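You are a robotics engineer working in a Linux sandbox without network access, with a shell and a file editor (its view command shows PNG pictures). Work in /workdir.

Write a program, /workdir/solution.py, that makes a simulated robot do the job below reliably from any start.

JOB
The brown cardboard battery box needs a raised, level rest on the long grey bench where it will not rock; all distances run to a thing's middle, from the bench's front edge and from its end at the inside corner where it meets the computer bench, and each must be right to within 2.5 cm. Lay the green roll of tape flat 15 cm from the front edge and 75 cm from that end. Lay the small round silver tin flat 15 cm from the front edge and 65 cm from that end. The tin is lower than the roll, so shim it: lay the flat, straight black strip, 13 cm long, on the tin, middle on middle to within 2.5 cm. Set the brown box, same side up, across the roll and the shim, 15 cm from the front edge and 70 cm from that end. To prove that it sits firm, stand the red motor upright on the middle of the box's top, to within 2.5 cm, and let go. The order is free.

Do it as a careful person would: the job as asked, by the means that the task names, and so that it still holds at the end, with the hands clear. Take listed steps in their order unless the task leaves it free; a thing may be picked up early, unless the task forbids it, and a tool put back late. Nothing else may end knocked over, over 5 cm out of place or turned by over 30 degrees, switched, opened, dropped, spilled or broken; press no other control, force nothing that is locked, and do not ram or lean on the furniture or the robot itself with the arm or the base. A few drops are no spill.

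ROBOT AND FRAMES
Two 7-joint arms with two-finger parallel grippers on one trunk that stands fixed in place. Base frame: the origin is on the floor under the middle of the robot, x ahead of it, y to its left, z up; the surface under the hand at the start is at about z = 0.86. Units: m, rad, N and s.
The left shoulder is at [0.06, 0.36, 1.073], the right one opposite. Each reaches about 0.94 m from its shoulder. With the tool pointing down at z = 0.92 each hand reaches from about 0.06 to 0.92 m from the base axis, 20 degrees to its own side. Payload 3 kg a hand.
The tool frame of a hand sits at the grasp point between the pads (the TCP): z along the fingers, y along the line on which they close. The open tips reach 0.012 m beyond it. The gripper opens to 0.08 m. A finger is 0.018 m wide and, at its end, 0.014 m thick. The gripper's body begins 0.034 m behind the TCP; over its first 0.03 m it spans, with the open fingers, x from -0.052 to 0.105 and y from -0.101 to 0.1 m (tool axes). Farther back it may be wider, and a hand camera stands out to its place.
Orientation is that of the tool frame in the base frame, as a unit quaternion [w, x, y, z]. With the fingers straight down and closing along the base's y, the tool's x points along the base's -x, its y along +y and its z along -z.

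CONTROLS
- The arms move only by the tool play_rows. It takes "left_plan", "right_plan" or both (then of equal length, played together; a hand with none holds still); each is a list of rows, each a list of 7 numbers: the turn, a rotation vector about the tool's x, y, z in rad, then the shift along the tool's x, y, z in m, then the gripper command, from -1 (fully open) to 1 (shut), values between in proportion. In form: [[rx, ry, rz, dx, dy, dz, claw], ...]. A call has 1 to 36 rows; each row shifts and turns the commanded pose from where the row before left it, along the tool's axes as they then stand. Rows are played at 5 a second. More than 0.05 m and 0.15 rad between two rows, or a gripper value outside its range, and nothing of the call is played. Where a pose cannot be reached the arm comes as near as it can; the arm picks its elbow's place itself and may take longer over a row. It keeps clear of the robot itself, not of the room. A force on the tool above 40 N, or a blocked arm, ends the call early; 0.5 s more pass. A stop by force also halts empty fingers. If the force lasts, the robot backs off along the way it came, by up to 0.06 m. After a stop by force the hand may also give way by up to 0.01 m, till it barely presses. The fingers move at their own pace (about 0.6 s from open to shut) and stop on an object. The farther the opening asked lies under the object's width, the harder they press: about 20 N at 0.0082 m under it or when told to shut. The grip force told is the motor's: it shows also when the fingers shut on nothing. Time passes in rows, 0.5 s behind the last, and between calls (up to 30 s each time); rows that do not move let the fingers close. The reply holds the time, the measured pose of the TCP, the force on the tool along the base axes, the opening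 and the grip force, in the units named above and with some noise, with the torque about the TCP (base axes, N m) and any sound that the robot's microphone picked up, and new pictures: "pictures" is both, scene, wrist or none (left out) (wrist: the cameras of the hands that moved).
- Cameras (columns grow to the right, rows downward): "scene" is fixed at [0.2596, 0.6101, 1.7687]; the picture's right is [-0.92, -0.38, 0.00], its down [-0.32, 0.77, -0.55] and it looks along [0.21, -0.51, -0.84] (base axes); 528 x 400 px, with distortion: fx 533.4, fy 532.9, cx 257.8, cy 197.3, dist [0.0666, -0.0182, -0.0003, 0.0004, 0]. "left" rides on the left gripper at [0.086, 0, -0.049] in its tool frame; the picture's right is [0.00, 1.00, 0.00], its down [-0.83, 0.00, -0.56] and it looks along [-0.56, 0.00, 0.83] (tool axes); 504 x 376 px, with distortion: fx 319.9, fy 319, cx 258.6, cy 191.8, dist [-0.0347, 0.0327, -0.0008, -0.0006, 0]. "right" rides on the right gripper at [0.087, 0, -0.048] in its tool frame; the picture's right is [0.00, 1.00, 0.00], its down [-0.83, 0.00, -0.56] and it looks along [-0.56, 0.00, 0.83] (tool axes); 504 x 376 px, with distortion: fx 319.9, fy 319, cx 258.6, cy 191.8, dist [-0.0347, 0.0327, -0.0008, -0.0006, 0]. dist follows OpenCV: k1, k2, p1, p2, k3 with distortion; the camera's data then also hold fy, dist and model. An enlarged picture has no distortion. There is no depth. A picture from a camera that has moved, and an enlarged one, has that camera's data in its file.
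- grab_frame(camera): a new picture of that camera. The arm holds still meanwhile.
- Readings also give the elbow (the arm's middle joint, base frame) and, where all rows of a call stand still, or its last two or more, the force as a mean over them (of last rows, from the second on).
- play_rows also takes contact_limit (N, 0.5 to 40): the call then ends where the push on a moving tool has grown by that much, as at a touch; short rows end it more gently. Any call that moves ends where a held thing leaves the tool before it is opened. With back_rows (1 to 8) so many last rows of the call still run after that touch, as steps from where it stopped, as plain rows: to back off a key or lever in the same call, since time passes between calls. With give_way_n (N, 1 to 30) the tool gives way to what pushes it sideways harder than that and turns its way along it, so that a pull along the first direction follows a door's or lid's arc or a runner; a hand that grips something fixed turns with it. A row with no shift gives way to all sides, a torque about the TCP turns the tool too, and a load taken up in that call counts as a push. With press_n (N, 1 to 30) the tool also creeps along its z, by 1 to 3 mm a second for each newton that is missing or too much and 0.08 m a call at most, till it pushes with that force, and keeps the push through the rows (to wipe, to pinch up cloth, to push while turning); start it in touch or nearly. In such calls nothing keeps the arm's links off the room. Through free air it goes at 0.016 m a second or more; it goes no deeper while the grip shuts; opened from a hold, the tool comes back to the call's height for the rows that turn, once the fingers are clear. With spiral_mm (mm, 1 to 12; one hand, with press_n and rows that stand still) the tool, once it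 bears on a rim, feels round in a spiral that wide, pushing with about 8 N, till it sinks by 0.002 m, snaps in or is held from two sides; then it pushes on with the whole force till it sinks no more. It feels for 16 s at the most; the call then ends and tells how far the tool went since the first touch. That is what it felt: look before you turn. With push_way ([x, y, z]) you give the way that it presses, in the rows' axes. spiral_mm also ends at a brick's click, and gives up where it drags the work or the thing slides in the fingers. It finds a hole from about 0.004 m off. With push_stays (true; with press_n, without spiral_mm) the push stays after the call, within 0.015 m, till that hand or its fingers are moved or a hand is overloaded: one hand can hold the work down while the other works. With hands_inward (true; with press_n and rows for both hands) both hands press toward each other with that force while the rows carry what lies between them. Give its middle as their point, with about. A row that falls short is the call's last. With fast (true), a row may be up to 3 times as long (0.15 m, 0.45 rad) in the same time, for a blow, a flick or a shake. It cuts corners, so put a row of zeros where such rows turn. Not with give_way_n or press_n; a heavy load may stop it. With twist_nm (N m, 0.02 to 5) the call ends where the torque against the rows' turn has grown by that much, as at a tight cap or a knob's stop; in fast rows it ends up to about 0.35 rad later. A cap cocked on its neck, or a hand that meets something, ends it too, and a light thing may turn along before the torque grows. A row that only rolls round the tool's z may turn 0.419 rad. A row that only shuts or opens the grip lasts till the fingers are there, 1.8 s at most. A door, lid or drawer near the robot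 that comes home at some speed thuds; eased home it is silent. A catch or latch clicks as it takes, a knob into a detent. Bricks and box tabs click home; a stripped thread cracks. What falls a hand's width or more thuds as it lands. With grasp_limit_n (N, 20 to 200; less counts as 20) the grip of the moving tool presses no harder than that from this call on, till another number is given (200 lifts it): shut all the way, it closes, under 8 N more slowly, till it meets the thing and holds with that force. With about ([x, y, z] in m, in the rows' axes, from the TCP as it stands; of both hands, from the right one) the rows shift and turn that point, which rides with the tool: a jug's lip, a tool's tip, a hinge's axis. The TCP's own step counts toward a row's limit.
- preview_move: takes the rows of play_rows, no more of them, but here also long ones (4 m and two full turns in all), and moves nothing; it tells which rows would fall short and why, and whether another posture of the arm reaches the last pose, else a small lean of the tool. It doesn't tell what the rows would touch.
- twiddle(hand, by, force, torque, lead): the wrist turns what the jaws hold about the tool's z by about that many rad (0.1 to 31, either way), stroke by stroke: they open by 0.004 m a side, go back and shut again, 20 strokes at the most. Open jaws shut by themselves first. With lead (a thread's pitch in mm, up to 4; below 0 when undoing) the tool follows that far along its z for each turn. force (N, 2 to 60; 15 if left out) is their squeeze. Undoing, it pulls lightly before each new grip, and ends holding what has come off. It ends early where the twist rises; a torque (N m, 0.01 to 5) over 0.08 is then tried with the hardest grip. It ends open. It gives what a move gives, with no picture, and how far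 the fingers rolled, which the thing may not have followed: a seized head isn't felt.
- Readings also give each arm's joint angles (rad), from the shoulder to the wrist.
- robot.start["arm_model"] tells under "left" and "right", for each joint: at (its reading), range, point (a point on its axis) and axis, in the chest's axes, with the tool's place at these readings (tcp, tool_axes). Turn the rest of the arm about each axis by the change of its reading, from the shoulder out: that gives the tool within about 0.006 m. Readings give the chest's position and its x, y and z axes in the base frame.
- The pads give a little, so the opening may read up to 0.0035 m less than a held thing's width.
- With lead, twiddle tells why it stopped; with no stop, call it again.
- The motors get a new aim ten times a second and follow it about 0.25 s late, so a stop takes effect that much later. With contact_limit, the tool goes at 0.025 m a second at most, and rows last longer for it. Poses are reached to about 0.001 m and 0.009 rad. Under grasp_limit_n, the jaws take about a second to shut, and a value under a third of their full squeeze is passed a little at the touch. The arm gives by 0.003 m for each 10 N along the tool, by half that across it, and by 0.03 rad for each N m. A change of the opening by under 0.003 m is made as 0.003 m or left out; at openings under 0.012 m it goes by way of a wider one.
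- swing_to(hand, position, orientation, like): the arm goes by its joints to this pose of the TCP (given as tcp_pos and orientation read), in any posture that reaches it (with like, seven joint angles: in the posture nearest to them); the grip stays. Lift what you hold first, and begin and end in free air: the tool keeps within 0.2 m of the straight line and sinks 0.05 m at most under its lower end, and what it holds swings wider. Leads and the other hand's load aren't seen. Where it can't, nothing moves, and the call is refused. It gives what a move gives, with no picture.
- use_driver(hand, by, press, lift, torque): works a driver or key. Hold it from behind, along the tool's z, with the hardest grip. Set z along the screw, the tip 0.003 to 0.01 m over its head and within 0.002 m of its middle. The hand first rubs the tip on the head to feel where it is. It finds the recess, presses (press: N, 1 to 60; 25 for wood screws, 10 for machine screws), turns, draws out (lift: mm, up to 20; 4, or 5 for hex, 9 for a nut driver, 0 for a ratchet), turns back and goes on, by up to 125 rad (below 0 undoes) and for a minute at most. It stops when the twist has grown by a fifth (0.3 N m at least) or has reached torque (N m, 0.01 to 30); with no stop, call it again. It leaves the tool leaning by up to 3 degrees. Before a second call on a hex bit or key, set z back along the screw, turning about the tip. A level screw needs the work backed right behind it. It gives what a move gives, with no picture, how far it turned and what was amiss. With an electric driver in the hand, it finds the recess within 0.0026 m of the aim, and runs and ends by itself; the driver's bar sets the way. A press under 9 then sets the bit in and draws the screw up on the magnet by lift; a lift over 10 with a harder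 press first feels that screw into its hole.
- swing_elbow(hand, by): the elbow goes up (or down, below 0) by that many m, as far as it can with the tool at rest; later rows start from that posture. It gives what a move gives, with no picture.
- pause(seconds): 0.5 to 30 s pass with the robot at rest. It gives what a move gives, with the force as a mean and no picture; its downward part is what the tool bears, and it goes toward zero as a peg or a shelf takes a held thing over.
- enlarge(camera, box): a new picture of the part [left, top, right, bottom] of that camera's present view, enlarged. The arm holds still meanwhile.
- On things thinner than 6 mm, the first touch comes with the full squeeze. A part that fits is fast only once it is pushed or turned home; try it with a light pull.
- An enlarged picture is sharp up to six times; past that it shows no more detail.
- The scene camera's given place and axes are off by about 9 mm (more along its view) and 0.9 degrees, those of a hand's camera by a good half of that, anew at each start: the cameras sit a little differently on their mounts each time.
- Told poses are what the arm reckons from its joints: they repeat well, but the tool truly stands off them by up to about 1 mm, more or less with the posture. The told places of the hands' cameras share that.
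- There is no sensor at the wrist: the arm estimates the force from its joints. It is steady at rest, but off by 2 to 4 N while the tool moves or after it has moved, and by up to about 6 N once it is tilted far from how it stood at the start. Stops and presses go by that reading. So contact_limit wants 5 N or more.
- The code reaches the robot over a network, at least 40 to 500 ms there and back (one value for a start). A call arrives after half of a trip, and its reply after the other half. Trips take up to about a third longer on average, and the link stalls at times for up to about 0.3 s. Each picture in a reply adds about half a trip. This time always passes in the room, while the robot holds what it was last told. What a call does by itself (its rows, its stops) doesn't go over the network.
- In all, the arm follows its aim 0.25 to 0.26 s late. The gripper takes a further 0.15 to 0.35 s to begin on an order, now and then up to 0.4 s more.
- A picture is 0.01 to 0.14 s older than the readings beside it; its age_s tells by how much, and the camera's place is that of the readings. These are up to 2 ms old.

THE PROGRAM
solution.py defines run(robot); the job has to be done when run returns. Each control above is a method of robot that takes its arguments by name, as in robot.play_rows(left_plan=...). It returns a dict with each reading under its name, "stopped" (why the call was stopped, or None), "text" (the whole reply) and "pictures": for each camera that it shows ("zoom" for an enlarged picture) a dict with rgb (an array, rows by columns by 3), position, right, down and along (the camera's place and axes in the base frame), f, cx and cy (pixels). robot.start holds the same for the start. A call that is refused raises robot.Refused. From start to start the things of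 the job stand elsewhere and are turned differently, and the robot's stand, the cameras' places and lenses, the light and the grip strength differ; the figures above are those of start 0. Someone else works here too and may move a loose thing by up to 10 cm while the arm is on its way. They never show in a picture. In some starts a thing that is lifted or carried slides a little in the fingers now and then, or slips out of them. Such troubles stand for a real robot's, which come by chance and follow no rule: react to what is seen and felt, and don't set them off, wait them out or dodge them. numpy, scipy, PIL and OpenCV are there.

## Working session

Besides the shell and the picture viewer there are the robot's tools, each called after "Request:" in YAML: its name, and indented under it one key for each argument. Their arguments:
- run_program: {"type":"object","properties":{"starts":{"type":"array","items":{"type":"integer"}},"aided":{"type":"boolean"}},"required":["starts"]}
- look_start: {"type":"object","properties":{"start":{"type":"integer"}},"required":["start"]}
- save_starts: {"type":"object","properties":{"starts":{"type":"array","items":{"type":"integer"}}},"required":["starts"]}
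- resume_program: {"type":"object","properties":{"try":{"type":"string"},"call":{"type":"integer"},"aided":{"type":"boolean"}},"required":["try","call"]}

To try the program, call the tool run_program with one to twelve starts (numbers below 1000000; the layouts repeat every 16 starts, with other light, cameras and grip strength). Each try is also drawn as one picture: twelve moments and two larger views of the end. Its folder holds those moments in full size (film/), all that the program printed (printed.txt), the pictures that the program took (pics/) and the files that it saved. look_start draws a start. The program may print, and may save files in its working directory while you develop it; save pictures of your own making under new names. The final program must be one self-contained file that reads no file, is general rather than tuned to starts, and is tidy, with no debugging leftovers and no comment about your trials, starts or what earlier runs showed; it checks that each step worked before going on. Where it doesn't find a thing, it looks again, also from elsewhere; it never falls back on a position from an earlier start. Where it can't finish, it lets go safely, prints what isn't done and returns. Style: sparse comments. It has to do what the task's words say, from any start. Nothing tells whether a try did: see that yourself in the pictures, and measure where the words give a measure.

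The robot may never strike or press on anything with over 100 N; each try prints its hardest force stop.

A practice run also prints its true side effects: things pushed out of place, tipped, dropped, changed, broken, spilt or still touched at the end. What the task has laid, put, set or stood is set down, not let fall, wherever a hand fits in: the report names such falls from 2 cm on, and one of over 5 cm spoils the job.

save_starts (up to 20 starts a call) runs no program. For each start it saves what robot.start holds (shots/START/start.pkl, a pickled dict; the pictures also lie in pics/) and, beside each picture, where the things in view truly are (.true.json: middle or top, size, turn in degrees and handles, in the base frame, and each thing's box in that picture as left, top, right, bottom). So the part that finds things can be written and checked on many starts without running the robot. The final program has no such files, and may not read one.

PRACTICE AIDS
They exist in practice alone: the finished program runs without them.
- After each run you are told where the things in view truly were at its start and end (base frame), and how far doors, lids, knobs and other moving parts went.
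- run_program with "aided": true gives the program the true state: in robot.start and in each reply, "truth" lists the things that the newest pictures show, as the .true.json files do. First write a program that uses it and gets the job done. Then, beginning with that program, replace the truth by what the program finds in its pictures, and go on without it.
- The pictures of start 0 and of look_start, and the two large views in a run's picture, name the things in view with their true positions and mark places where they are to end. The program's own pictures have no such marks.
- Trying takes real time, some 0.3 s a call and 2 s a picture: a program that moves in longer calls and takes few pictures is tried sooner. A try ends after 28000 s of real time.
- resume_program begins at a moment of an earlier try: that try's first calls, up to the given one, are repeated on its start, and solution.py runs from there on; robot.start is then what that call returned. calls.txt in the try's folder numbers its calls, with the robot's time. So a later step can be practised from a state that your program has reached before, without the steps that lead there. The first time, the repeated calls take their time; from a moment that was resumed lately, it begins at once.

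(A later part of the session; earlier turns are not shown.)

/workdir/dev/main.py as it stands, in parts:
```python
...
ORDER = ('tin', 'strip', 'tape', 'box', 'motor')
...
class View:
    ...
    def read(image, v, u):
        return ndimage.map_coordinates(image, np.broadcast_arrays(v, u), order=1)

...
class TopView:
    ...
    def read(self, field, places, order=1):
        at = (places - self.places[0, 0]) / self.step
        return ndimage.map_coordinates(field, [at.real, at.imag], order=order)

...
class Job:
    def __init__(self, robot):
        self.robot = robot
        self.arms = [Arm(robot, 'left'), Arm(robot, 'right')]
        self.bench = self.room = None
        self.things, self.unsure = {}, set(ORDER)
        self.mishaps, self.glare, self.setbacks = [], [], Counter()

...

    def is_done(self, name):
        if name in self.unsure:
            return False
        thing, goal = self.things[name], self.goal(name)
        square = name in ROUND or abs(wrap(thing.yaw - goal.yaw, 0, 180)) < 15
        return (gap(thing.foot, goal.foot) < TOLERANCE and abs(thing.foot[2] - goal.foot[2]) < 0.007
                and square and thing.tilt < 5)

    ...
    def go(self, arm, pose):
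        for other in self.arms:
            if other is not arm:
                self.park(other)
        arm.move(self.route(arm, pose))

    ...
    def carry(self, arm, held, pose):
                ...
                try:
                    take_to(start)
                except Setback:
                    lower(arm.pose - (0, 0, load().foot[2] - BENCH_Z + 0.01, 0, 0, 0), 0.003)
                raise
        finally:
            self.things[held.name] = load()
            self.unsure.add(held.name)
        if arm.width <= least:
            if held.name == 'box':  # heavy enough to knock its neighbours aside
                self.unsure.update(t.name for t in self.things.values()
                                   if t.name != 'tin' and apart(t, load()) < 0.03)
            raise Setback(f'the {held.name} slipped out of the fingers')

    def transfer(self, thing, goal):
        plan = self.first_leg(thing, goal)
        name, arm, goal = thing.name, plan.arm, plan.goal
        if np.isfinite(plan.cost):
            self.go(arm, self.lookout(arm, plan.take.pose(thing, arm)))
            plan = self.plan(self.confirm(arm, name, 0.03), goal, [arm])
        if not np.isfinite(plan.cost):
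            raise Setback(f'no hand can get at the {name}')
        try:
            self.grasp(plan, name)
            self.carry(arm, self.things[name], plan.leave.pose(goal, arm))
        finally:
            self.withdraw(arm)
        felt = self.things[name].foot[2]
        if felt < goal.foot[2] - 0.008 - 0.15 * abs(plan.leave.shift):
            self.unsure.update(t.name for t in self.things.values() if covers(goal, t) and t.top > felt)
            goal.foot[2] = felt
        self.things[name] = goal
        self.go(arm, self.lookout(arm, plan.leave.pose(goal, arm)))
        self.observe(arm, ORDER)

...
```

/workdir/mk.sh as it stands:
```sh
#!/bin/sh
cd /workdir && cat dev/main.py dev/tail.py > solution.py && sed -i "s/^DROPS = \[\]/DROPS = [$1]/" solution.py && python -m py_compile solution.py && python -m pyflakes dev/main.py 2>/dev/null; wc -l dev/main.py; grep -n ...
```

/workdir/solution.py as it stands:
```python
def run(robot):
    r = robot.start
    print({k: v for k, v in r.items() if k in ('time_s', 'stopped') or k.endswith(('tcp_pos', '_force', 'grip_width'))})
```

Request:
resume_program:
  try: "026_start126"
  call: 54

```text
start 126: the program ran to its end; ended at 127 s after 0 calls; force stops 1, the hardest at 40 N; side effects: tinner is still touched; picture: runs/034_start126/film.png
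truly, at the start (base frame, m): insulating tape middle [0.65, 0.03, 0.869], turned 180.0 degrees; solder paste tin middle [0.67, -0.12, 0.867], turned 180.0 degrees; frame arm middle [0.44, 0.05, 0.862], turned -90.0 degrees; battery box middle [0.615, 0.38, 1.01], turned -176.0 degrees; brushless motor middle [0.642, -0.25, 0.879], turned 180.0 degrees; black mapping drone first propeller middle [0.44, 0.18, 1.001], turned to -0.0 degrees (shut 0.0, open 360.0); black mapping drone second propeller middle [0.77, 0.18, 1.001], turned to 0.0 degrees (shut 0.0, open 360.0); black mapping drone middle [0.605, 0.38, 0.927], turned 180.0 degrees; grey inspection drone fourth propeller middle [0.485, 0.585, 1.12], turned to 0.0 degrees (shut 0.0, open 360.0); grey inspection drone first propeller middle [0.725, 0.585, 1.12], turned to 0.0 degrees (shut 0.0, open 360.0)
truly, at the end (base frame, m): insulating tape middle [0.65, 0.03, 0.869], turned 180.0 degrees; drone bench top [0.59, 0.65, 0.86], turned 180.0 degrees; solder paste tin middle [0.497, -0.18, 0.867], turned -150.0 degrees; frame arm middle [0.44, 0.05, 0.862], turned -90.0 degrees; battery box middle [0.615, 0.38, 1.01], turned -176.0 degrees; brushless motor middle [0.642, -0.25, 0.879], turned 180.0 degrees; grey inspection drone fourth propeller middle [0.485, 0.585, 1.12], turned to 0.0 degrees (shut 0.0, open 360.0); black mapping drone fourth propeller middle [0.44, 0.58, 1.001], turned to -0.0 degrees (shut 0.0, open 360.0); black mapping drone first propeller middle [0.44, 0.18, 1.001], turned to -0.0 degrees (shut 0.0, open 360.0); grey inspection drone first propeller middle [0.725, 0.585, 1.12], turned to 0.0 degrees (shut 0.0, open 360.0); black mapping drone middle [0.605, 0.38, 0.927], turned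 180.0 degrees
truly, parts that move: black mapping drone first propeller turns from 0 (shut) to 360 (open) degrees: -0 at the start, -0 to -0 on the way, -0 at the end; black mapping drone second propeller turns from 0 (shut) to 360 (open) degrees: 0 at the start, 0 to 0 on the way, 0 at the end; grey inspection drone fourth propeller turns from 0 (shut) to 360 (open) degrees: 0 at the start, 0 to 0 on the way, 0 at the end; grey inspection drone first propeller turns from 0 (shut) to 360 (open) degrees: 0 at the start, 0 to 0 on the way, 0 at the end; black mapping drone fourth propeller turns from 0 (shut) to 360 (open) degrees: -0 at the start, -0 to -0 on the way, -0 at the end
{'stopped': 'stopped in row 8 (right hand): the force on the tool passed its limit at 40 N (the readings are from after the stop); the commanded pose is now the measured one', 'time_s': 127.3, 'left_tcp_pos': [0.3796, 0.4198, 1.2906], 'left_force': [0.6, 0.4, -0.7], 'left_grip_width': 0.08, 'left_gripper_force': 0.0, 'right_tcp_pos': [0.499, -0.1811, 0.8745], 'right_force': [0.7, -3.2, -0.6], 'right_grip_width': 0.051, 'right_gripper_force': 21.8}
```

```bash
cd /workdir && python - <<'EOF'
p='dev/main.py'; s=open(p).read()
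def sub(a,b):
    global s
    assert s.count(a)==1,a
    s=s.replace(a,b)
sub("""        self.things, self.unsure = {}, set(ORDER)
""","""        self.things, self.unsure, self.fallen = {}, set(ORDER), set()
""")
sub("""    def is_done(self, name):
        if name in self.unsure:
            return False
""","""    def is_done(self, name):
        \"\"\"Seen in its place, and set down there rather than fallen there.\"\"\"
        if name in self.unsure or name in self.fallen:
            return False
""")
sub("""        if arm.width <= least:
            if held.name == 'box':""","""        if arm.width <= least:
            self.fallen.add(held.name)
            if held.name == 'box':""")
sub("""        self.things[name] = goal
        self.go(""","""        self.things[name] = goal
        self.fallen.discard(name)
        self.go(""")
open(p,'w').write(s)
EOF
diff dev/good_019.py dev/main.py; ./mk.sh "('tin',1,1),('strip',1,1),('tape',1,1),('box',1,1),('motor',1,1)"
```

```text
360c360,362
<     front, strength = peak(xs, edges * (xs < 0.5))
---
>     # The top is plain, so the last line before it is its edge; the robot's stand draws others.
>     last_line = xs[(xs < 0.5) & (edges > 0.06)].max(initial=0)
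>     front, strength = peak(xs, edges * (abs(xs - last_line) < 0.015))
375,376c377,381
<     end, strength = peak(ys, seam * np.minimum(edge / 0.3, 1))
<     return replace(bench, corner=bench.place(0, end)) if strength > 0.05 else None
---
>     lines = seam * np.minimum(edge / 0.3, 1)
>     end, strength = peak(ys, lines)
>     if strength < max(0.03, 1.5 * lines[abs(ys - end) > 0.02].max()):
>         return None
>     return replace(bench, corner=bench.place(0, end))
810c815
<         self.things, self.unsure = {}, set(ORDER)
---
>         self.things, self.unsure, self.fallen = {}, set(ORDER), set()
1033c1038,1039
<         if name in self.unsure:
---
>         """Seen in its place, and set down there rather than fallen there."""
>         if name in self.unsure or name in self.fallen:
1156a1163
>             self.fallen.add(held.name)
1179a1187
>         self.fallen.discard(name)
1223 dev/main.py
1228:DROPS = [('tin',1,1),('strip',1,1),('tape',1,1),('box',1,1),('motor',1,1)]
```

Request:
run_program:
  starts: [131,12]
  aided: true

```text
start 131: the program ran to its end; ended at 541 s after 246 calls; force stops 0; side effects: none; picture: runs/035_start131/film.png
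truly, at the start (base frame, m): insulating tape middle [0.55, 0.03, 0.869], turned 180.0 degrees; solder paste tin middle [0.57, -0.12, 0.867], turned 180.0 degrees; frame arm middle [0.34, 0.05, 0.862], turned -90.0 degrees; battery box middle [0.515, 0.38, 1.01], turned -176.0 degrees; brushless motor middle [0.542, -0.25, 0.879], turned 180.0 degrees; black mapping drone first propeller middle [0.34, 0.18, 1.001], turned to -0.0 degrees (shut 0.0, open 360.0); black mapping drone second propeller middle [0.67, 0.18, 1.001], turned to 0.0 degrees (shut 0.0, open 360.0); black mapping drone middle [0.505, 0.38, 0.927], turned 180.0 degrees; telemetry radio middle [0.61, -0.513, 1.02], turned 180.0 degrees; grey inspection drone fourth propeller middle [0.385, 0.585, 1.12], turned to 0.0 degrees (shut 0.0, open 360.0); grey inspection drone first propeller middle [0.625, 0.585, 1.12], turned to 0.0 degrees (shut 0.0, open 360.0); gimbal box middle [0.56, -0.5, 0.915], turned -178.0 degrees
truly, at the end (base frame, m): insulating tape middle [0.4, -0.078, 0.87], turned -164.0 degrees; solder paste tin middle [0.399, -0.177, 0.867], turned 162.0 degrees; frame arm middle [0.397, -0.179, 0.876], turned -178.0 degrees; battery box middle [0.401, -0.127, 0.909], turned 90.0 degrees; brushless motor middle [0.39, -0.127, 0.958], turned -179.0 degrees; grey inspection drone fourth propeller middle [0.385, 0.585, 1.12], turned to 0.0 degrees (shut 0.0, open 360.0); grey inspection drone first propeller middle [0.625, 0.585, 1.12], turned to 0.0 degrees (shut 0.0, open 360.0); black mapping drone first propeller middle [0.34, 0.18, 1.001], turned to -0.0 degrees (shut 0.0, open 360.0); black mapping drone middle [0.505, 0.38, 0.927], turned 180.0 degrees; telemetry radio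 middle [0.61, -0.513, 1.02], turned 180.0 degrees; gimbal box middle [0.56, -0.5, 0.915], turned -178.0 degrees; speed controller middle [0.34, -0.44, 0.865], turned -150.0 degrees; black mapping drone third propeller middle [0.67, 0.58, 1.001], turned to -0.0 degrees (shut 0.0, open 360.0)
truly, parts that move: black mapping drone first propeller turns from 0 (shut) to 360 (open) degrees: -0 at the start, -0 to -0 on the way, -0 at the end; black mapping drone second propeller turns from 0 (shut) to 360 (open) degrees: 0 at the start, 0 to 0 on the way, -0 at the end; grey inspection drone fourth propeller turns from 0 (shut) to 360 (open) degrees: 0 at the start, 0 to 0 on the way, 0 at the end; grey inspection drone first propeller turns from 0 (shut) to 360 (open) degrees: 0 at the start, 0 to 0 on the way, 0 at the end; black mapping drone fourth propeller turns from 0 (shut) to 360 (open) degrees: -0 at the start, -0 to -0 on the way, -0 at the end; black mapping drone third propeller turns from 0 (shut) to 360 (open) degrees: 0 at the start, 0 to 0 on the way, -0 at the end; copier copy button slides from 0 (shut) to 4 (open) mm: -0 at the start, -0 to -0 on the way, -0 at the end
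Setback: the tin slipped out of the fingers.
Setback: the strip slipped out of the fingers.
Setback: the tape slipped out of the fingers.
Setback: the box slipped out of the fingers.
STOP 203 right stopped in row 3 (right hand): the held thing [0.5506, -0.2503, 0.9177] [1.0, -2.9, -1.0] 0.0331
Setback: the motor slipped out of the fingers.
Setback: the motor slipped out of the fingers.
The job is done.
#37 tin r y30>16 l0 s0 c0.0 h4 DROP1.00#44 #55 tin r y0>0 l0 s0 c0.0 h4 #71 strip r y90>0 l0 s-36 c2.2 h5 DROP1.00#79 #91 strip l y4>1 l0 s0 c0.0 h5 #108 tape l y15>30 l0 s0 c0.0 h3 DROP1.00#115 #128 tape l y30>30 l0 s0 c0.0 h4 #144 box l y4>-89 l0 s0 c0.4 h20 DROP1.00#151 #163 box r y92>92 l0 s0 c0.4 h5 #180 box r y92>90 l0 s0 c0.4 h5 #197 motor r y0>0 l0 s0 c0.0 #212 motor r y0>0 l0 s0 c0.0 h11 DROP1.00#219 #231 motor l y0>0 l0 s0 c0.0 h11 t=541

start 12: the program ran to its end; ended at 438 s after 226 calls; force stops 0; side effects: none; picture: runs/035_start12/film.png
truly, at the start (base frame, m): insulating tape middle [0.65, -0.02, 0.869], turned 180.0 degrees; drone bench top [0.59, 0.6, 0.86], turned 180.0 degrees; solder paste tin middle [0.67, -0.17, 0.867], turned 180.0 degrees; frame arm middle [0.44, 0.0, 0.862], turned -90.0 degrees; battery box middle [0.615, 0.33, 1.01], turned -176.0 degrees; brushless motor middle [0.642, -0.3, 0.879], turned 180.0 degrees; black mapping drone first propeller middle [0.44, 0.13, 1.001], turned to -0.0 degrees (shut 0.0, open 360.0); black mapping drone middle [0.605, 0.33, 0.927], turned 180.0 degrees; grey inspection drone fourth propeller middle [0.485, 0.535, 1.12], turned to 0.0 degrees (shut 0.0, open 360.0); black mapping drone second propeller middle [0.77, 0.13, 1.001], turned to 0.0 degrees (shut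 0.0, open 360.0); black mapping drone fourth propeller middle [0.44, 0.53, 1.001], turned to -0.0 degrees (shut 0.0, open 360.0); grey inspection drone first propeller middle [0.725, 0.535, 1.12], turned to 0.0 degrees (shut 0.0, open 360.0)
truly, at the end (base frame, m): drone bench top [0.59, 0.6, 0.86], turned 180.0 degrees; solder paste tin middle [0.497, -0.228, 0.867], turned 166.0 degrees; frame arm middle [0.497, -0.229, 0.876], turned -180.0 degrees; battery box middle [0.499, -0.179, 0.909], turned 90.0 degrees; brushless motor middle [0.491, -0.179, 0.958], turned 180.0 degrees; grey inspection drone fourth propeller middle [0.485, 0.535, 1.12], turned to 0.0 degrees (shut 0.0, open 360.0); black mapping drone fourth propeller middle [0.44, 0.53, 1.001], turned to 0.0 degrees (shut 0.0, open 360.0); grey inspection drone first propeller middle [0.725, 0.535, 1.12], turned to 0.0 degrees (shut 0.0, open 360.0); black mapping drone first propeller middle [0.44, 0.13, 1.001], turned to 0.0 degrees (shut 0.0, open 360.0); speed controller middle [0.44, -0.49, 0.865], turned -150.0 degrees; black mapping drone middle [0.605, 0.33, 0.927], turned 180.0 degrees
truly, parts that move: black mapping drone first propeller turns from 0 (shut) to 360 (open) degrees: -0 at the start, -0 to -0 on the way, 0 at the end; grey inspection drone fourth propeller turns from 0 (shut) to 360 (open) degrees: 0 at the start, 0 to 0 on the way, 0 at the end; black mapping drone second propeller turns from 0 (shut) to 360 (open) degrees: 0 at the start, 0 to 0 on the way, 0 at the end; black mapping drone fourth propeller turns from 0 (shut) to 360 (open) degrees: -0 at the start, -0 to -0 on the way, 0 at the end; grey inspection drone first propeller turns from 0 (shut) to 360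 (open) degrees: 0 at the start, 0 to 0 on the way, 0 at the end; black mapping drone third propeller turns from 0 (shut) to 360 (open) degrees: 0 at the start, 0 to 0 on the way, 0 at the end
Setback: the tin slipped out of the fingers.
Setback: the strip slipped out of the fingers.
Setback: the tape slipped out of the fingers.
Setback: the box slipped out of the fingers.
Setback: the motor slipped out of the fingers.
The job is done.
#37 tin r y30>15 l0 s0 c0.0 h3 DROP1.00#44 #55 tin r y0>-0 l0 s0 c0.0 h3 #71 strip r y90>-0 l0 s-36 c2.3 h5 DROP1.00#79 #90 strip r y-2>-0 l0 s0 c0.0 h5 #107 tape r y15>30 l0 s0 c0.4 h4 DROP1.00#114 #125 tape r y30>30 l0 s0 c0.0 h4 #142 box l y4>-90 l0 s0 c0.8 h20 DROP1.00#149 #161 box r y90>90 l0 s0 c0.4 h5 #178 box r y90>90 l0 s0 c0.4 h5 #193 motor r y-0>-0 l0 s0 c0.0 h11 DROP1.00#200 #211 motor r y0>-0 l0 s0 c0.0 h11 t=438
```

```bash
cd /workdir && cp dev/main.py solution.py && cp dev/main.py dev/good_036.py && python -m py_compile solution.py && awk 'length>112' solution.py | wc -l; grep -nE "truth|open\(|pickle|DROPS|imwrite" solution.py; wc -l solution.py
```

```text
0
1223 solution.py
```

Request:
run_program:
  starts: [132,133,134,135,136,137,138,139]

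```text
start 132: the program ran to its end; ended at 342 s after 148 calls; force stops 0; side effects: none; picture: runs/036_start132/film.png
truly, at the start (base frame, m): insulating tape middle [0.5, 0.08, 0.869], turned -180.0 degrees; solder paste tin middle [0.52, -0.07, 0.867], turned -180.0 degrees; frame arm middle [0.29, 0.1, 0.862], turned -90.0 degrees; battery box middle [0.465, 0.43, 1.01], turned -176.0 degrees; brushless motor middle [0.492, -0.2, 0.879], turned -180.0 degrees; black mapping drone second propeller middle [0.62, 0.23, 1.001], turned to 0.0 degrees (shut 0.0, open 360.0); black mapping drone first propeller middle [0.29, 0.23, 1.001], turned to -0.0 degrees (shut 0.0, open 360.0); black mapping drone middle [0.455, 0.43, 0.927], turned -180.0 degrees; grey inspection drone first propeller middle [0.575, 0.635, 1.12], turned to 0.0 degrees (shut 0.0, open 360.0); telemetry radio middle [0.56, -0.462, 1.02], turned -180.0 degrees; grey inspection drone fourth propeller middle [0.335, 0.635, 1.12], turned to 0.0 degrees (shut 0.0, open 360.0)
truly, at the end (base frame, m): insulating tape middle [0.349, -0.026, 0.87], turned 172.0 degrees; solder paste tin middle [0.35, -0.127, 0.867], turned 165.0 degrees; frame arm middle [0.348, -0.129, 0.876], turned 179.0 degrees; battery box middle [0.35, -0.077, 0.909], turned 90.0 degrees; brushless motor middle [0.342, -0.076, 0.958], turned -180.0 degrees; grey inspection drone fourth propeller middle [0.335, 0.635, 1.12], turned to 0.0 degrees (shut 0.0, open 360.0); grey inspection drone first propeller middle [0.575, 0.635, 1.12], turned to 0.0 degrees (shut 0.0, open 360.0); telemetry radio middle [0.56, -0.462, 1.02], turned -180.0 degrees; black mapping drone first propeller middle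 [0.29, 0.23, 1.001], turned to -0.0 degrees (shut 0.0, open 360.0); black mapping drone middle [0.455, 0.43, 0.927], turned -180.0 degrees; gimbal box middle [0.51, -0.45, 0.915], turned -178.0 degrees; black mapping drone second propeller middle [0.62, 0.23, 1.001], turned to -0.0 degrees (shut 0.0, open 360.0); black mapping drone third propeller middle [0.62, 0.63, 1.001], turned to -0.0 degrees (shut 0.0, open 360.0); speed controller middle [0.29, -0.39, 0.865], turned -150.0 degrees
truly, parts that move: black mapping drone second propeller turns from 0 (shut) to 360 (open) degrees: 0 at the start, 0 to 0 on the way, -0 at the end; black mapping drone first propeller turns from 0 (shut) to 360 (open) degrees: -0 at the start, -0 to -0 on the way, -0 at the end; grey inspection drone first propeller turns from 0 (shut) to 360 (open) degrees: 0 at the start, 0 to 0 on the way, 0 at the end; grey inspection drone fourth propeller turns from 0 (shut) to 360 (open) degrees: 0 at the start, 0 to 0 on the way, 0 at the end; black mapping drone third propeller turns from 0 (shut) to 360 (open) degrees: 0 at the start, 0 to 0 on the way, -0 at the end; copier copy button slides from 0 (shut) to 4 (open) mm: -0 at the start, -0 to -0 on the way, -0 at the end; copier power button slides from 0 (shut) to 4 (open) mm: -0 at the start, -0 to -0 on the way, -0 at the end
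Setback: the tape slipped out of the fingers.
Setback: the tape slipped out of the fingers.
The job is done.

start 133: the program ran to its end; ended at 243 s after 118 calls; force stops 0; side effects: none; picture: runs/036_start133/film.png
truly, at the start (base frame, m): insulating tape middle [0.6, -0.07, 0.869], turned -180.0 degrees; drone bench top [0.54, 0.55, 0.86], turned -180.0 degrees; solder paste tin middle [0.62, -0.22, 0.867], turned -180.0 degrees; frame arm middle [0.39, -0.05, 0.862], turned -90.0 degrees; battery box middle [0.565, 0.28, 1.01], turned -176.0 degrees; brushless motor middle [0.592, -0.35, 0.879], turned -180.0 degrees; black mapping drone first propeller middle [0.39, 0.08, 1.001], turned to -0.0 degrees (shut 0.0, open 360.0); black mapping drone second propeller middle [0.72, 0.08, 1.001], turned to 0.0 degrees (shut 0.0, open 360.0); telemetry radio middle [0.66, -0.612, 1.02], turned -180.0 degrees; black mapping drone middle [0.555, 0.28, 0.927], turned -180.0 degrees; gimbal box middle [0.61, -0.6, 0.915], turned -178.0 degrees; grey inspection drone fourth propeller middle [0.435, 0.485, 1.12], turned to 0.0 degrees (shut 0.0, open 360.0)
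truly, at the end (base frame, m): insulating tape middle [0.449, -0.178, 0.87], turned -165.0 degrees; drone bench top [0.54, 0.55, 0.86], turned -180.0 degrees; solder paste tin middle [0.448, -0.278, 0.867], turned 165.0 degrees; frame arm middle [0.445, -0.28, 0.876], turned -180.0 degrees; battery box middle [0.449, -0.228, 0.909], turned 90.0 degrees; brushless motor middle [0.441, -0.229, 0.958], turned -180.0 degrees; grey inspection drone fourth propeller middle [0.435, 0.485, 1.12], turned to 0.0 degrees (shut 0.0, open 360.0); black mapping drone fourth propeller middle [0.39, 0.48, 1.001], turned to 0.0 degrees (shut 0.0, open 360.0); grey inspection drone first propeller middle [0.675, 0.485, 1.12], turned to 0.0 degrees (shut 0.0, open 360.0); grey inspection drone middle [0.555, 0.685, 0.986], turned -90.0 degrees; black mapping drone middle [0.555, 0.28, 0.927], turned 180.0 degrees; speed controller middle [0.39, -0.54, 0.865], turned -150.0 degrees; black mapping drone first propeller middle [0.39, 0.08, 1.001], turned to 0.0 degrees (shut 0.0, open 360.0); black mapping drone third propeller middle [0.72, 0.48, 1.001], turned to 0.0 degrees (shut 0.0, open 360.0)
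truly, parts that move: black mapping drone first propeller turns from 0 (shut) to 360 (open) degrees: -0 at the start, -0 to -0 on the way, 0 at the end; black mapping drone second propeller turns from 0 (shut) to 360 (open) degrees: 0 at the start, 0 to 0 on the way, 0 at the end; grey inspection drone fourth propeller turns from 0 (shut) to 360 (open) degrees: 0 at the start, 0 to 0 on the way, 0 at the end; black mapping drone fourth propeller turns from 0 (shut) to 360 (open) degrees: -0 at the start, -0 to -0 on the way, 0 at the end; black mapping drone third propeller turns from 0 (shut) to 360 (open) degrees: 0 at the start, 0 to 0 on the way, 0 at the end; grey inspection drone first propeller turns from 0 (shut) to 360 (open) degrees: 0 at the start, 0 to 0 on the way, 0 at the end
The job is done.

start 134: the program ran to its end; ended at 392 s after 166 calls; force stops 0; side effects: none; picture: runs/036_start134/film.png
truly, at the start (base frame, m): insulating tape middle [0.5, 0.03, 0.869], turned 180.0 degrees; solder paste tin middle [0.52, -0.12, 0.867], turned 180.0 degrees; frame arm middle [0.29, 0.05, 0.862], turned -90.0 degrees; battery box middle [0.465, 0.38, 1.01], turned -176.0 degrees; brushless motor middle [0.492, -0.25, 0.879], turned 180.0 degrees; black mapping drone second propeller middle [0.62, 0.18, 1.001], turned to 0.0 degrees (shut 0.0, open 360.0); black mapping drone middle [0.455, 0.38, 0.927], turned 180.0 degrees; black mapping drone first propeller middle [0.29, 0.18, 1.001], turned to -0.0 degrees (shut 0.0, open 360.0); black mapping drone third propeller middle [0.62, 0.58, 1.001], turned to 0.0 degrees (shut 0.0, open 360.0); grey inspection drone fourth propeller middle [0.335, 0.585, 1.12], turned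 to 0.0 degrees (shut 0.0, open 360.0); telemetry radio middle [0.56, -0.513, 1.02], turned 180.0 degrees
truly, at the end (base frame, m): insulating tape middle [0.35, -0.079, 0.87], turned 158.0 degrees; solder paste tin middle [0.35, -0.179, 0.867], turned 165.0 degrees; frame arm middle [0.351, -0.182, 0.876], turned -179.0 degrees; battery box middle [0.351, -0.128, 0.909], turned 90.0 degrees; brushless motor middle [0.343, -0.128, 0.958], turned 180.0 degrees; grey inspection drone fourth propeller middle [0.335, 0.585, 1.12], turned to 0.0 degrees (shut 0.0, open 360.0); telemetry radio middle [0.56, -0.513, 1.02], turned 180.0 degrees; black mapping drone middle [0.455, 0.38, 0.927], turned 180.0 degrees; black mapping drone first propeller middle [0.29, 0.18, 1.001], turned to -0.0 degrees (shut 0.0, open 360.0); gimbal box middle [0.51, -0.5, 0.915], turned -178.0 degrees; black mapping drone third propeller middle [0.62, 0.58, 1.001], turned to -0.0 degrees (shut 0.0, open 360.0); speed controller middle [0.29, -0.44, 0.865], turned -150.0 degrees; black mapping drone second propeller middle [0.62, 0.18, 1.001], turned to -0.0 degrees (shut 0.0, open 360.0)
truly, parts that move: black mapping drone second propeller turns from 0 (shut) to 360 (open) degrees: 0 at the start, 0 to 0 on the way, -0 at the end; black mapping drone first propeller turns from 0 (shut) to 360 (open) degrees: -0 at the start, -0 to -0 on the way, -0 at the end; black mapping drone third propeller turns from 0 (shut) to 360 (open) degrees: 0 at the start, 0 to 0 on the way, -0 at the end; grey inspection drone fourth propeller turns from 0 (shut) to 360 (open) degrees: 0 at the start, 0 to 0 on the way, 0 at the end; grey inspection drone first propeller turns from 0 (shut) to 360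 (open) degrees: 0 at the start, 0 to 0 on the way, 0 at the end; black mapping drone fourth propeller turns from 0 (shut) to 360 (open) degrees: -0 at the start, -0 to -0 on the way, -0 at the end; copier copy button slides from 0 (shut) to 4 (open) mm: -0 at the start, -0 to -0 on the way, -0 at the end
Setback: the strip slipped out of the fingers.
Setback: the tape slipped out of the fingers.
Setback: the tape slipped out of the fingers.
The job is done.

start 135: the program ran to its end; ended at 330 s after 152 calls; force stops 0; side effects: none; picture: runs/036_start135/film.png
truly, at the start (base frame, m): insulating tape middle [0.5, -0.07, 0.869], turned -180.0 degrees; solder paste tin middle [0.52, -0.22, 0.867], turned -180.0 degrees; frame arm middle [0.29, -0.05, 0.862], turned -90.0 degrees; battery box middle [0.465, 0.28, 1.01], turned -176.0 degrees; brushless motor middle [0.492, -0.35, 0.879], turned -180.0 degrees; black mapping drone second propeller middle [0.62, 0.08, 1.001], turned to 0.0 degrees (shut 0.0, open 360.0); grey inspection drone first propeller middle [0.575, 0.485, 1.12], turned to 0.0 degrees (shut 0.0, open 360.0); black mapping drone middle [0.455, 0.28, 0.927], turned -180.0 degrees; black mapping drone first propeller middle [0.29, 0.08, 1.001], turned to -0.0 degrees (shut 0.0, open 360.0); grey inspection drone fourth propeller middle [0.335, 0.485, 1.12], turned to 0.0 degrees (shut 0.0, open 360.0); black mapping drone third propeller middle [0.62, 0.48, 1.001], turned to 0.0 degrees (shut 0.0, open 360.0); telemetry radio middle [0.56, -0.612, 1.02], turned -180.0 degrees
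truly, at the end (base frame, m): insulating tape middle [0.348, -0.175, 0.87], turned -150.0 degrees; solder paste tin middle [0.347, -0.274, 0.867], turned -135.0 degrees; frame arm middle [0.344, -0.271, 0.876], turned 1.0 degrees; battery box middle [0.348, -0.224, 0.909], turned 90.0 degrees; brushless motor middle [0.341, -0.224, 0.958], turned 179.0 degrees; grey inspection drone fourth propeller middle [0.335, 0.485, 1.12], turned to 0.0 degrees (shut 0.0, open 360.0); grey inspection drone first propeller middle [0.575, 0.485, 1.12], turned to 0.0 degrees (shut 0.0, open 360.0); black mapping drone fourth propeller middle [0.29, 0.48, 1.001], turned to 0.0 degrees (shut 0.0, open 360.0); grey inspection drone middle [0.455, 0.685, 0.986], turned -90.0 degrees; black mapping drone middle [0.455, 0.28, 0.927], turned 180.0 degrees; telemetry radio middle [0.56, -0.612, 1.02], turned -180.0 degrees; gimbal box middle [0.51, -0.6, 0.915], turned -178.0 degrees
truly, parts that move: black mapping drone second propeller turns from 0 (shut) to 360 (open) degrees: 0 at the start, 0 to 0 on the way, 0 at the end; grey inspection drone first propeller turns from 0 (shut) to 360 (open) degrees: 0 at the start, 0 to 0 on the way, 0 at the end; black mapping drone first propeller turns from 0 (shut) to 360 (open) degrees: -0 at the start, -0 to -0 on the way, 0 at the end; grey inspection drone fourth propeller turns from 0 (shut) to 360 (open) degrees: 0 at the start, 0 to 0 on the way, 0 at the end; black mapping drone third propeller turns from 0 (shut) to 360 (open) degrees: 0 at the start, 0 to 0 on the way, 0 at the end; black mapping drone fourth propeller turns from 0 (shut) to 360 (open) degrees: -0 at the start, -0 to -0 on the way, 0 at the end
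Setback: the box slipped out of the fingers.
The job is done.

start 136: the program ran to its end; ended at 266 s after 123 calls; force stops 0; side effects: none; picture: runs/036_start136/film.png
truly, at the start (base frame, m): insulating tape middle [0.5, 0.03, 0.869], turned -180.0 degrees; solder paste tin middle [0.52, -0.12, 0.867], turned -180.0 degrees; frame arm middle [0.29, 0.05, 0.862], turned -90.0 degrees; battery box middle [0.465, 0.38, 1.01], turned -176.0 degrees; brushless motor middle [0.492, -0.25, 0.879], turned -180.0 degrees; black mapping drone second propeller middle [0.62, 0.18, 1.001], turned to 0.0 degrees (shut 0.0, open 360.0); telemetry radio middle [0.56, -0.512, 1.02], turned -180.0 degrees; black mapping drone first propeller middle [0.29, 0.18, 1.001], turned to -0.0 degrees (shut 0.0, open 360.0); gimbal box middle [0.51, -0.5, 0.915], turned -178.0 degrees; black mapping drone middle [0.455, 0.38, 0.927], turned -180.0 degrees; grey inspection drone fourth propeller middle [0.335, 0.585, 1.12], turned to 0.0 degrees (shut 0.0, open 360.0)
truly, at the end (base frame, m): insulating tape middle [0.35, -0.077, 0.87], turned 165.0 degrees; solder paste tin middle [0.35, -0.177, 0.867], turned 162.0 degrees; frame arm middle [0.353, -0.178, 0.876], turned -177.0 degrees; battery box middle [0.35, -0.126, 0.909], turned 90.0 degrees; brushless motor middle [0.342, -0.127, 0.958], turned -180.0 degrees; grey inspection drone fourth propeller middle [0.335, 0.585, 1.12], turned to 0.0 degrees (shut 0.0, open 360.0); telemetry radio middle [0.56, -0.512, 1.02], turned -180.0 degrees; black mapping drone middle [0.455, 0.38, 0.927], turned 180.0 degrees; black mapping drone first propeller middle [0.29, 0.18, 1.001], turned to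 -0.0 degrees (shut 0.0, open 360.0); gimbal box middle [0.51, -0.5, 0.915], turned -178.0 degrees; black mapping drone third propeller middle [0.62, 0.58, 1.001], turned to -0.0 degrees (shut 0.0, open 360.0); speed controller middle [0.29, -0.44, 0.865], turned -150.0 degrees; black mapping drone second propeller middle [0.62, 0.18, 1.001], turned to -0.0 degrees (shut 0.0, open 360.0)
truly, parts that move: black mapping drone second propeller turns from 0 (shut) to 360 (open) degrees: 0 at the start, 0 to 0 on the way, -0 at the end; black mapping drone first propeller turns from 0 (shut) to 360 (open) degrees: -0 at the start, -0 to -0 on the way, -0 at the end; grey inspection drone fourth propeller turns from 0 (shut) to 360 (open) degrees: 0 at the start, 0 to 0 on the way, 0 at the end; black mapping drone third propeller turns from 0 (shut) to 360 (open) degrees: 0 at the start, 0 to 0 on the way, -0 at the end; grey inspection drone first propeller turns from 0 (shut) to 360 (open) degrees: 0 at the start, 0 to 0 on the way, 0 at the end; black mapping drone fourth propeller turns from 0 (shut) to 360 (open) degrees: -0 at the start, -0 to -0 on the way, -0 at the end; copier copy button slides from 0 (shut) to 4 (open) mm: -0 at the start, -0 to -0 on the way, -0 at the end
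Setback: the right hand met something on its way down.
The job is done.

start 137: the program ran to its end; ended at 288 s after 131 calls; force stops 0; side effects: none; picture: runs/036_start137/film.png
truly, at the start (base frame, m): insulating tape middle [0.5, 0.08, 0.869], turned 180.0 degrees; solder paste tin middle [0.52, -0.07, 0.867], turned 180.0 degrees; frame arm middle [0.29, 0.1, 0.862], turned -90.0 degrees; battery box middle [0.465, 0.43, 1.01], turned -176.0 degrees; brushless motor middle [0.492, -0.2, 0.879], turned 180.0 degrees; black mapping drone second propeller middle [0.62, 0.23, 1.001], turned to 0.0 degrees (shut 0.0, open 360.0); grey inspection drone first propeller middle [0.575, 0.635, 1.12], turned to 0.0 degrees (shut 0.0, open 360.0); black mapping drone middle [0.455, 0.43, 0.927], turned 180.0 degrees; black mapping drone third propeller middle [0.62, 0.63, 1.001], turned to 0.0 degrees (shut 0.0, open 360.0); grey inspection drone fourth propeller middle [0.335, 0.635, 1.12], turned to 0.0 degrees (shut 0.0, open 360.0); black mapping drone fourth propeller middle [0.29, 0.63, 1.001], turned to -0.0 degrees (shut 0.0, open 360.0)
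truly, at the end (base frame, m): insulating tape middle [0.35, -0.028, 0.87], turned 165.0 degrees; solder paste tin middle [0.348, -0.129, 0.867], turned 164.0 degrees; frame arm middle [0.351, -0.132, 0.876], turned 0.0 degrees; battery box middle [0.351, -0.078, 0.909], turned 90.0 degrees; brushless motor middle [0.343, -0.079, 0.958], turned 180.0 degrees; grey inspection drone fourth propeller middle [0.335, 0.635, 1.12], turned to 0.0 degrees (shut 0.0, open 360.0); grey inspection drone first propeller middle [0.575, 0.635, 1.12], turned to 0.0 degrees (shut 0.0, open 360.0); telemetry radio middle [0.56, -0.463, 1.02], turned 180.0 degrees; black mapping drone first propeller middle [0.29, 0.23, 1.001], turned to 0.0 degrees (shut 0.0, open 360.0); black mapping drone fourth propeller middle [0.29, 0.63, 1.001], turned to 0.0 degrees (shut 0.0, open 360.0); black mapping drone middle [0.455, 0.43, 0.927], turned 180.0 degrees; gimbal box middle [0.51, -0.45, 0.915], turned -178.0 degrees; black mapping drone third propeller middle [0.62, 0.63, 1.001], turned to 0.0 degrees (shut 0.0, open 360.0); speed controller middle [0.29, -0.39, 0.865], turned -150.0 degrees
truly, parts that move: black mapping drone second propeller turns from 0 (shut) to 360 (open) degrees: 0 at the start, 0 to 0 on the way, 0 at the end; grey inspection drone first propeller turns from 0 (shut) to 360 (open) degrees: 0 at the start, 0 to 0 on the way, 0 at the end; black mapping drone third propeller turns from 0 (shut) to 360 (open) degrees: 0 at the start, 0 to 0 on the way, 0 at the end; grey inspection drone fourth propeller turns from 0 (shut) to 360 (open) degrees: 0 at the start, 0 to 0 on the way, 0 at the end; black mapping drone fourth propeller turns from 0 (shut) to 360 (open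) degrees: -0 at the start, -0 to -0 on the way, 0 at the end; black mapping drone first propeller turns from 0 (shut) to 360 (open) degrees: -0 at the start, -0 to -0 on the way, 0 at the end; copier copy button slides from 0 (shut) to 4 (open) mm: -0 at the start, -0 to -0 on the way, -0 at the end; copier power button slides from 0 (shut) to 4 (open) mm: -0 at the start, -0 to -0 on the way, -0 at the end
Setback: the strip is not where it was.
The job is done.

start 138: the program ran to its end; ended at 301 s after 151 calls; force stops 0; side effects: none; picture: runs/036_start138/film.png
truly, at the start (base frame, m): insulating tape middle [0.6, -0.02, 0.869], turned 180.0 degrees; solder paste tin middle [0.62, -0.17, 0.867], turned 180.0 degrees; frame arm middle [0.39, 0.0, 0.862], turned -90.0 degrees; battery box middle [0.565, 0.33, 1.01], turned -176.0 degrees; brushless motor middle [0.592, -0.3, 0.879], turned 180.0 degrees; black mapping drone first propeller middle [0.39, 0.13, 1.001], turned to -0.0 degrees (shut 0.0, open 360.0); black mapping drone middle [0.555, 0.33, 0.927], turned 180.0 degrees; black mapping drone second propeller middle [0.72, 0.13, 1.001], turned to 0.0 degrees (shut 0.0, open 360.0); grey inspection drone first propeller middle [0.675, 0.535, 1.12], turned to 0.0 degrees (shut 0.0, open 360.0); black mapping drone third propeller middle [0.72, 0.53, 1.001], turned to 0.0 degrees (shut 0.0, open 360.0); speed controller middle [0.39, -0.49, 0.865], turned -150.0 degrees; telemetry radio middle [0.66, -0.563, 1.02], turned 180.0 degrees
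truly, at the end (base frame, m): insulating tape middle [0.45, -0.129, 0.87], turned -165.0 degrees; solder paste tin middle [0.449, -0.229, 0.867], turned 159.0 degrees; frame arm middle [0.448, -0.23, 0.876], turned 179.0 degrees; battery box middle [0.449, -0.18, 0.909], turned 90.0 degrees; brushless motor middle [0.442, -0.18, 0.958], turned 180.0 degrees; grey inspection drone fourth propeller middle [0.435, 0.535, 1.12], turned to 0.0 degrees (shut 0.0, open 360.0); black mapping drone fourth propeller middle [0.39, 0.53, 1.001], turned to -0.0 degrees (shut 0.0, open 360.0); grey inspection drone first propeller middle [0.675, 0.535, 1.12], turned to 0.0 degrees (shut 0.0, open 360.0); black mapping drone first propeller middle [0.39, 0.13, 1.001], turned to -0.0 degrees (shut 0.0, open 360.0); black mapping drone middle [0.555, 0.33, 0.927], turned 180.0 degrees; speed controller middle [0.39, -0.49, 0.865], turned -150.0 degrees; grey inspection drone middle [0.555, 0.735, 0.986], turned -90.0 degrees; telemetry radio middle [0.66, -0.563, 1.02], turned 180.0 degrees
truly, parts that move: black mapping drone first propeller turns from 0 (shut) to 360 (open) degrees: -0 at the start, -0 to -0 on the way, -0 at the end; black mapping drone second propeller turns from 0 (shut) to 360 (open) degrees: 0 at the start, 0 to 0 on the way, -0 at the end; grey inspection drone first propeller turns from 0 (shut) to 360 (open) degrees: 0 at the start, 0 to 0 on the way, 0 at the end; black mapping drone third propeller turns from 0 (shut) to 360 (open) degrees: 0 at the start, 0 to 0 on the way, -0 at the end; grey inspection drone fourth propeller turns from 0 (shut) to 360 (open) degrees: 0 at the start, 0 to 0 on the way, 0 at the end; black mapping drone fourth propeller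 turns from 0 (shut) to 360 (open) degrees: -0 at the start, -0 to -0 on the way, -0 at the end
Setback: the tin slipped out of the fingers.
Setback: the tin is not where it was.
Setback: the box slipped out of the fingers.
The job is done.

start 139: the program ran to its end; ended at 326 s after 155 calls; force stops 0; side effects: none; picture: runs/036_start139/film.png
truly, at the start (base frame, m): insulating tape middle [0.55, -0.02, 0.869], turned 180.0 degrees; solder paste tin middle [0.57, -0.17, 0.867], turned 180.0 degrees; frame arm middle [0.34, 0.0, 0.862], turned -90.0 degrees; battery box middle [0.515, 0.33, 1.01], turned -176.0 degrees; brushless motor middle [0.542, -0.3, 0.879], turned 180.0 degrees; black mapping drone second propeller middle [0.67, 0.13, 1.001], turned to 0.0 degrees (shut 0.0, open 360.0); black mapping drone first propeller middle [0.34, 0.13, 1.001], turned to -0.0 degrees (shut 0.0, open 360.0); black mapping drone middle [0.505, 0.33, 0.927], turned 180.0 degrees; grey inspection drone fourth propeller middle [0.385, 0.535, 1.12], turned to 0.0 degrees (shut 0.0, open 360.0); telemetry radio middle [0.61, -0.563, 1.02], turned 180.0 degrees; black mapping drone third propeller middle [0.67, 0.53, 1.001], turned to 0.0 degrees (shut 0.0, open 360.0)
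truly, at the end (base frame, m): insulating tape middle [0.398, -0.13, 0.87], turned -150.0 degrees; solder paste tin middle [0.396, -0.229, 0.867], turned -172.0 degrees; frame arm middle [0.403, -0.228, 0.876], turned 178.0 degrees; battery box middle [0.399, -0.18, 0.909], turned 90.0 degrees; brushless motor middle [0.392, -0.18, 0.958], turned 179.0 degrees; telemetry radio middle [0.61, -0.563, 1.02], turned 180.0 degrees; speed controller middle [0.34, -0.49, 0.865], turned -150.0 degrees; gimbal box middle [0.56, -0.55, 0.915], turned -178.0 degrees
truly, parts that move: black mapping drone second propeller turns from 0 (shut) to 360 (open) degrees: 0 at the start, 0 to 0 on the way, 0 at the end; black mapping drone first propeller turns from 0 (shut) to 360 (open) degrees: -0 at the start, -0 to -0 on the way, 0 at the end; grey inspection drone fourth propeller turns from 0 (shut) to 360 (open) degrees: 0 at the start, 0 to 0 on the way, 0 at the end; black mapping drone third propeller turns from 0 (shut) to 360 (open) degrees: 0 at the start, 0 to 0 on the way, 0 at the end; black mapping drone fourth propeller turns from 0 (shut) to 360 (open) degrees: -0 at the start, -0 to -0 on the way, 0 at the end; grey inspection drone first propeller turns from 0 (shut) to 360 (open) degrees: 0 at the start, 0 to 0 on the way, 0 at the end
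Setback: the tin slipped out of the fingers.
Setback: the tin is not where it was.
Setback: the motor slipped out of the fingers.
The job is done.
```

```bash
cd /workdir && cmp solution.py dev/good_036.py && cmp solution.py runs/036_start139/solution.py && echo same
```

```text
same
```

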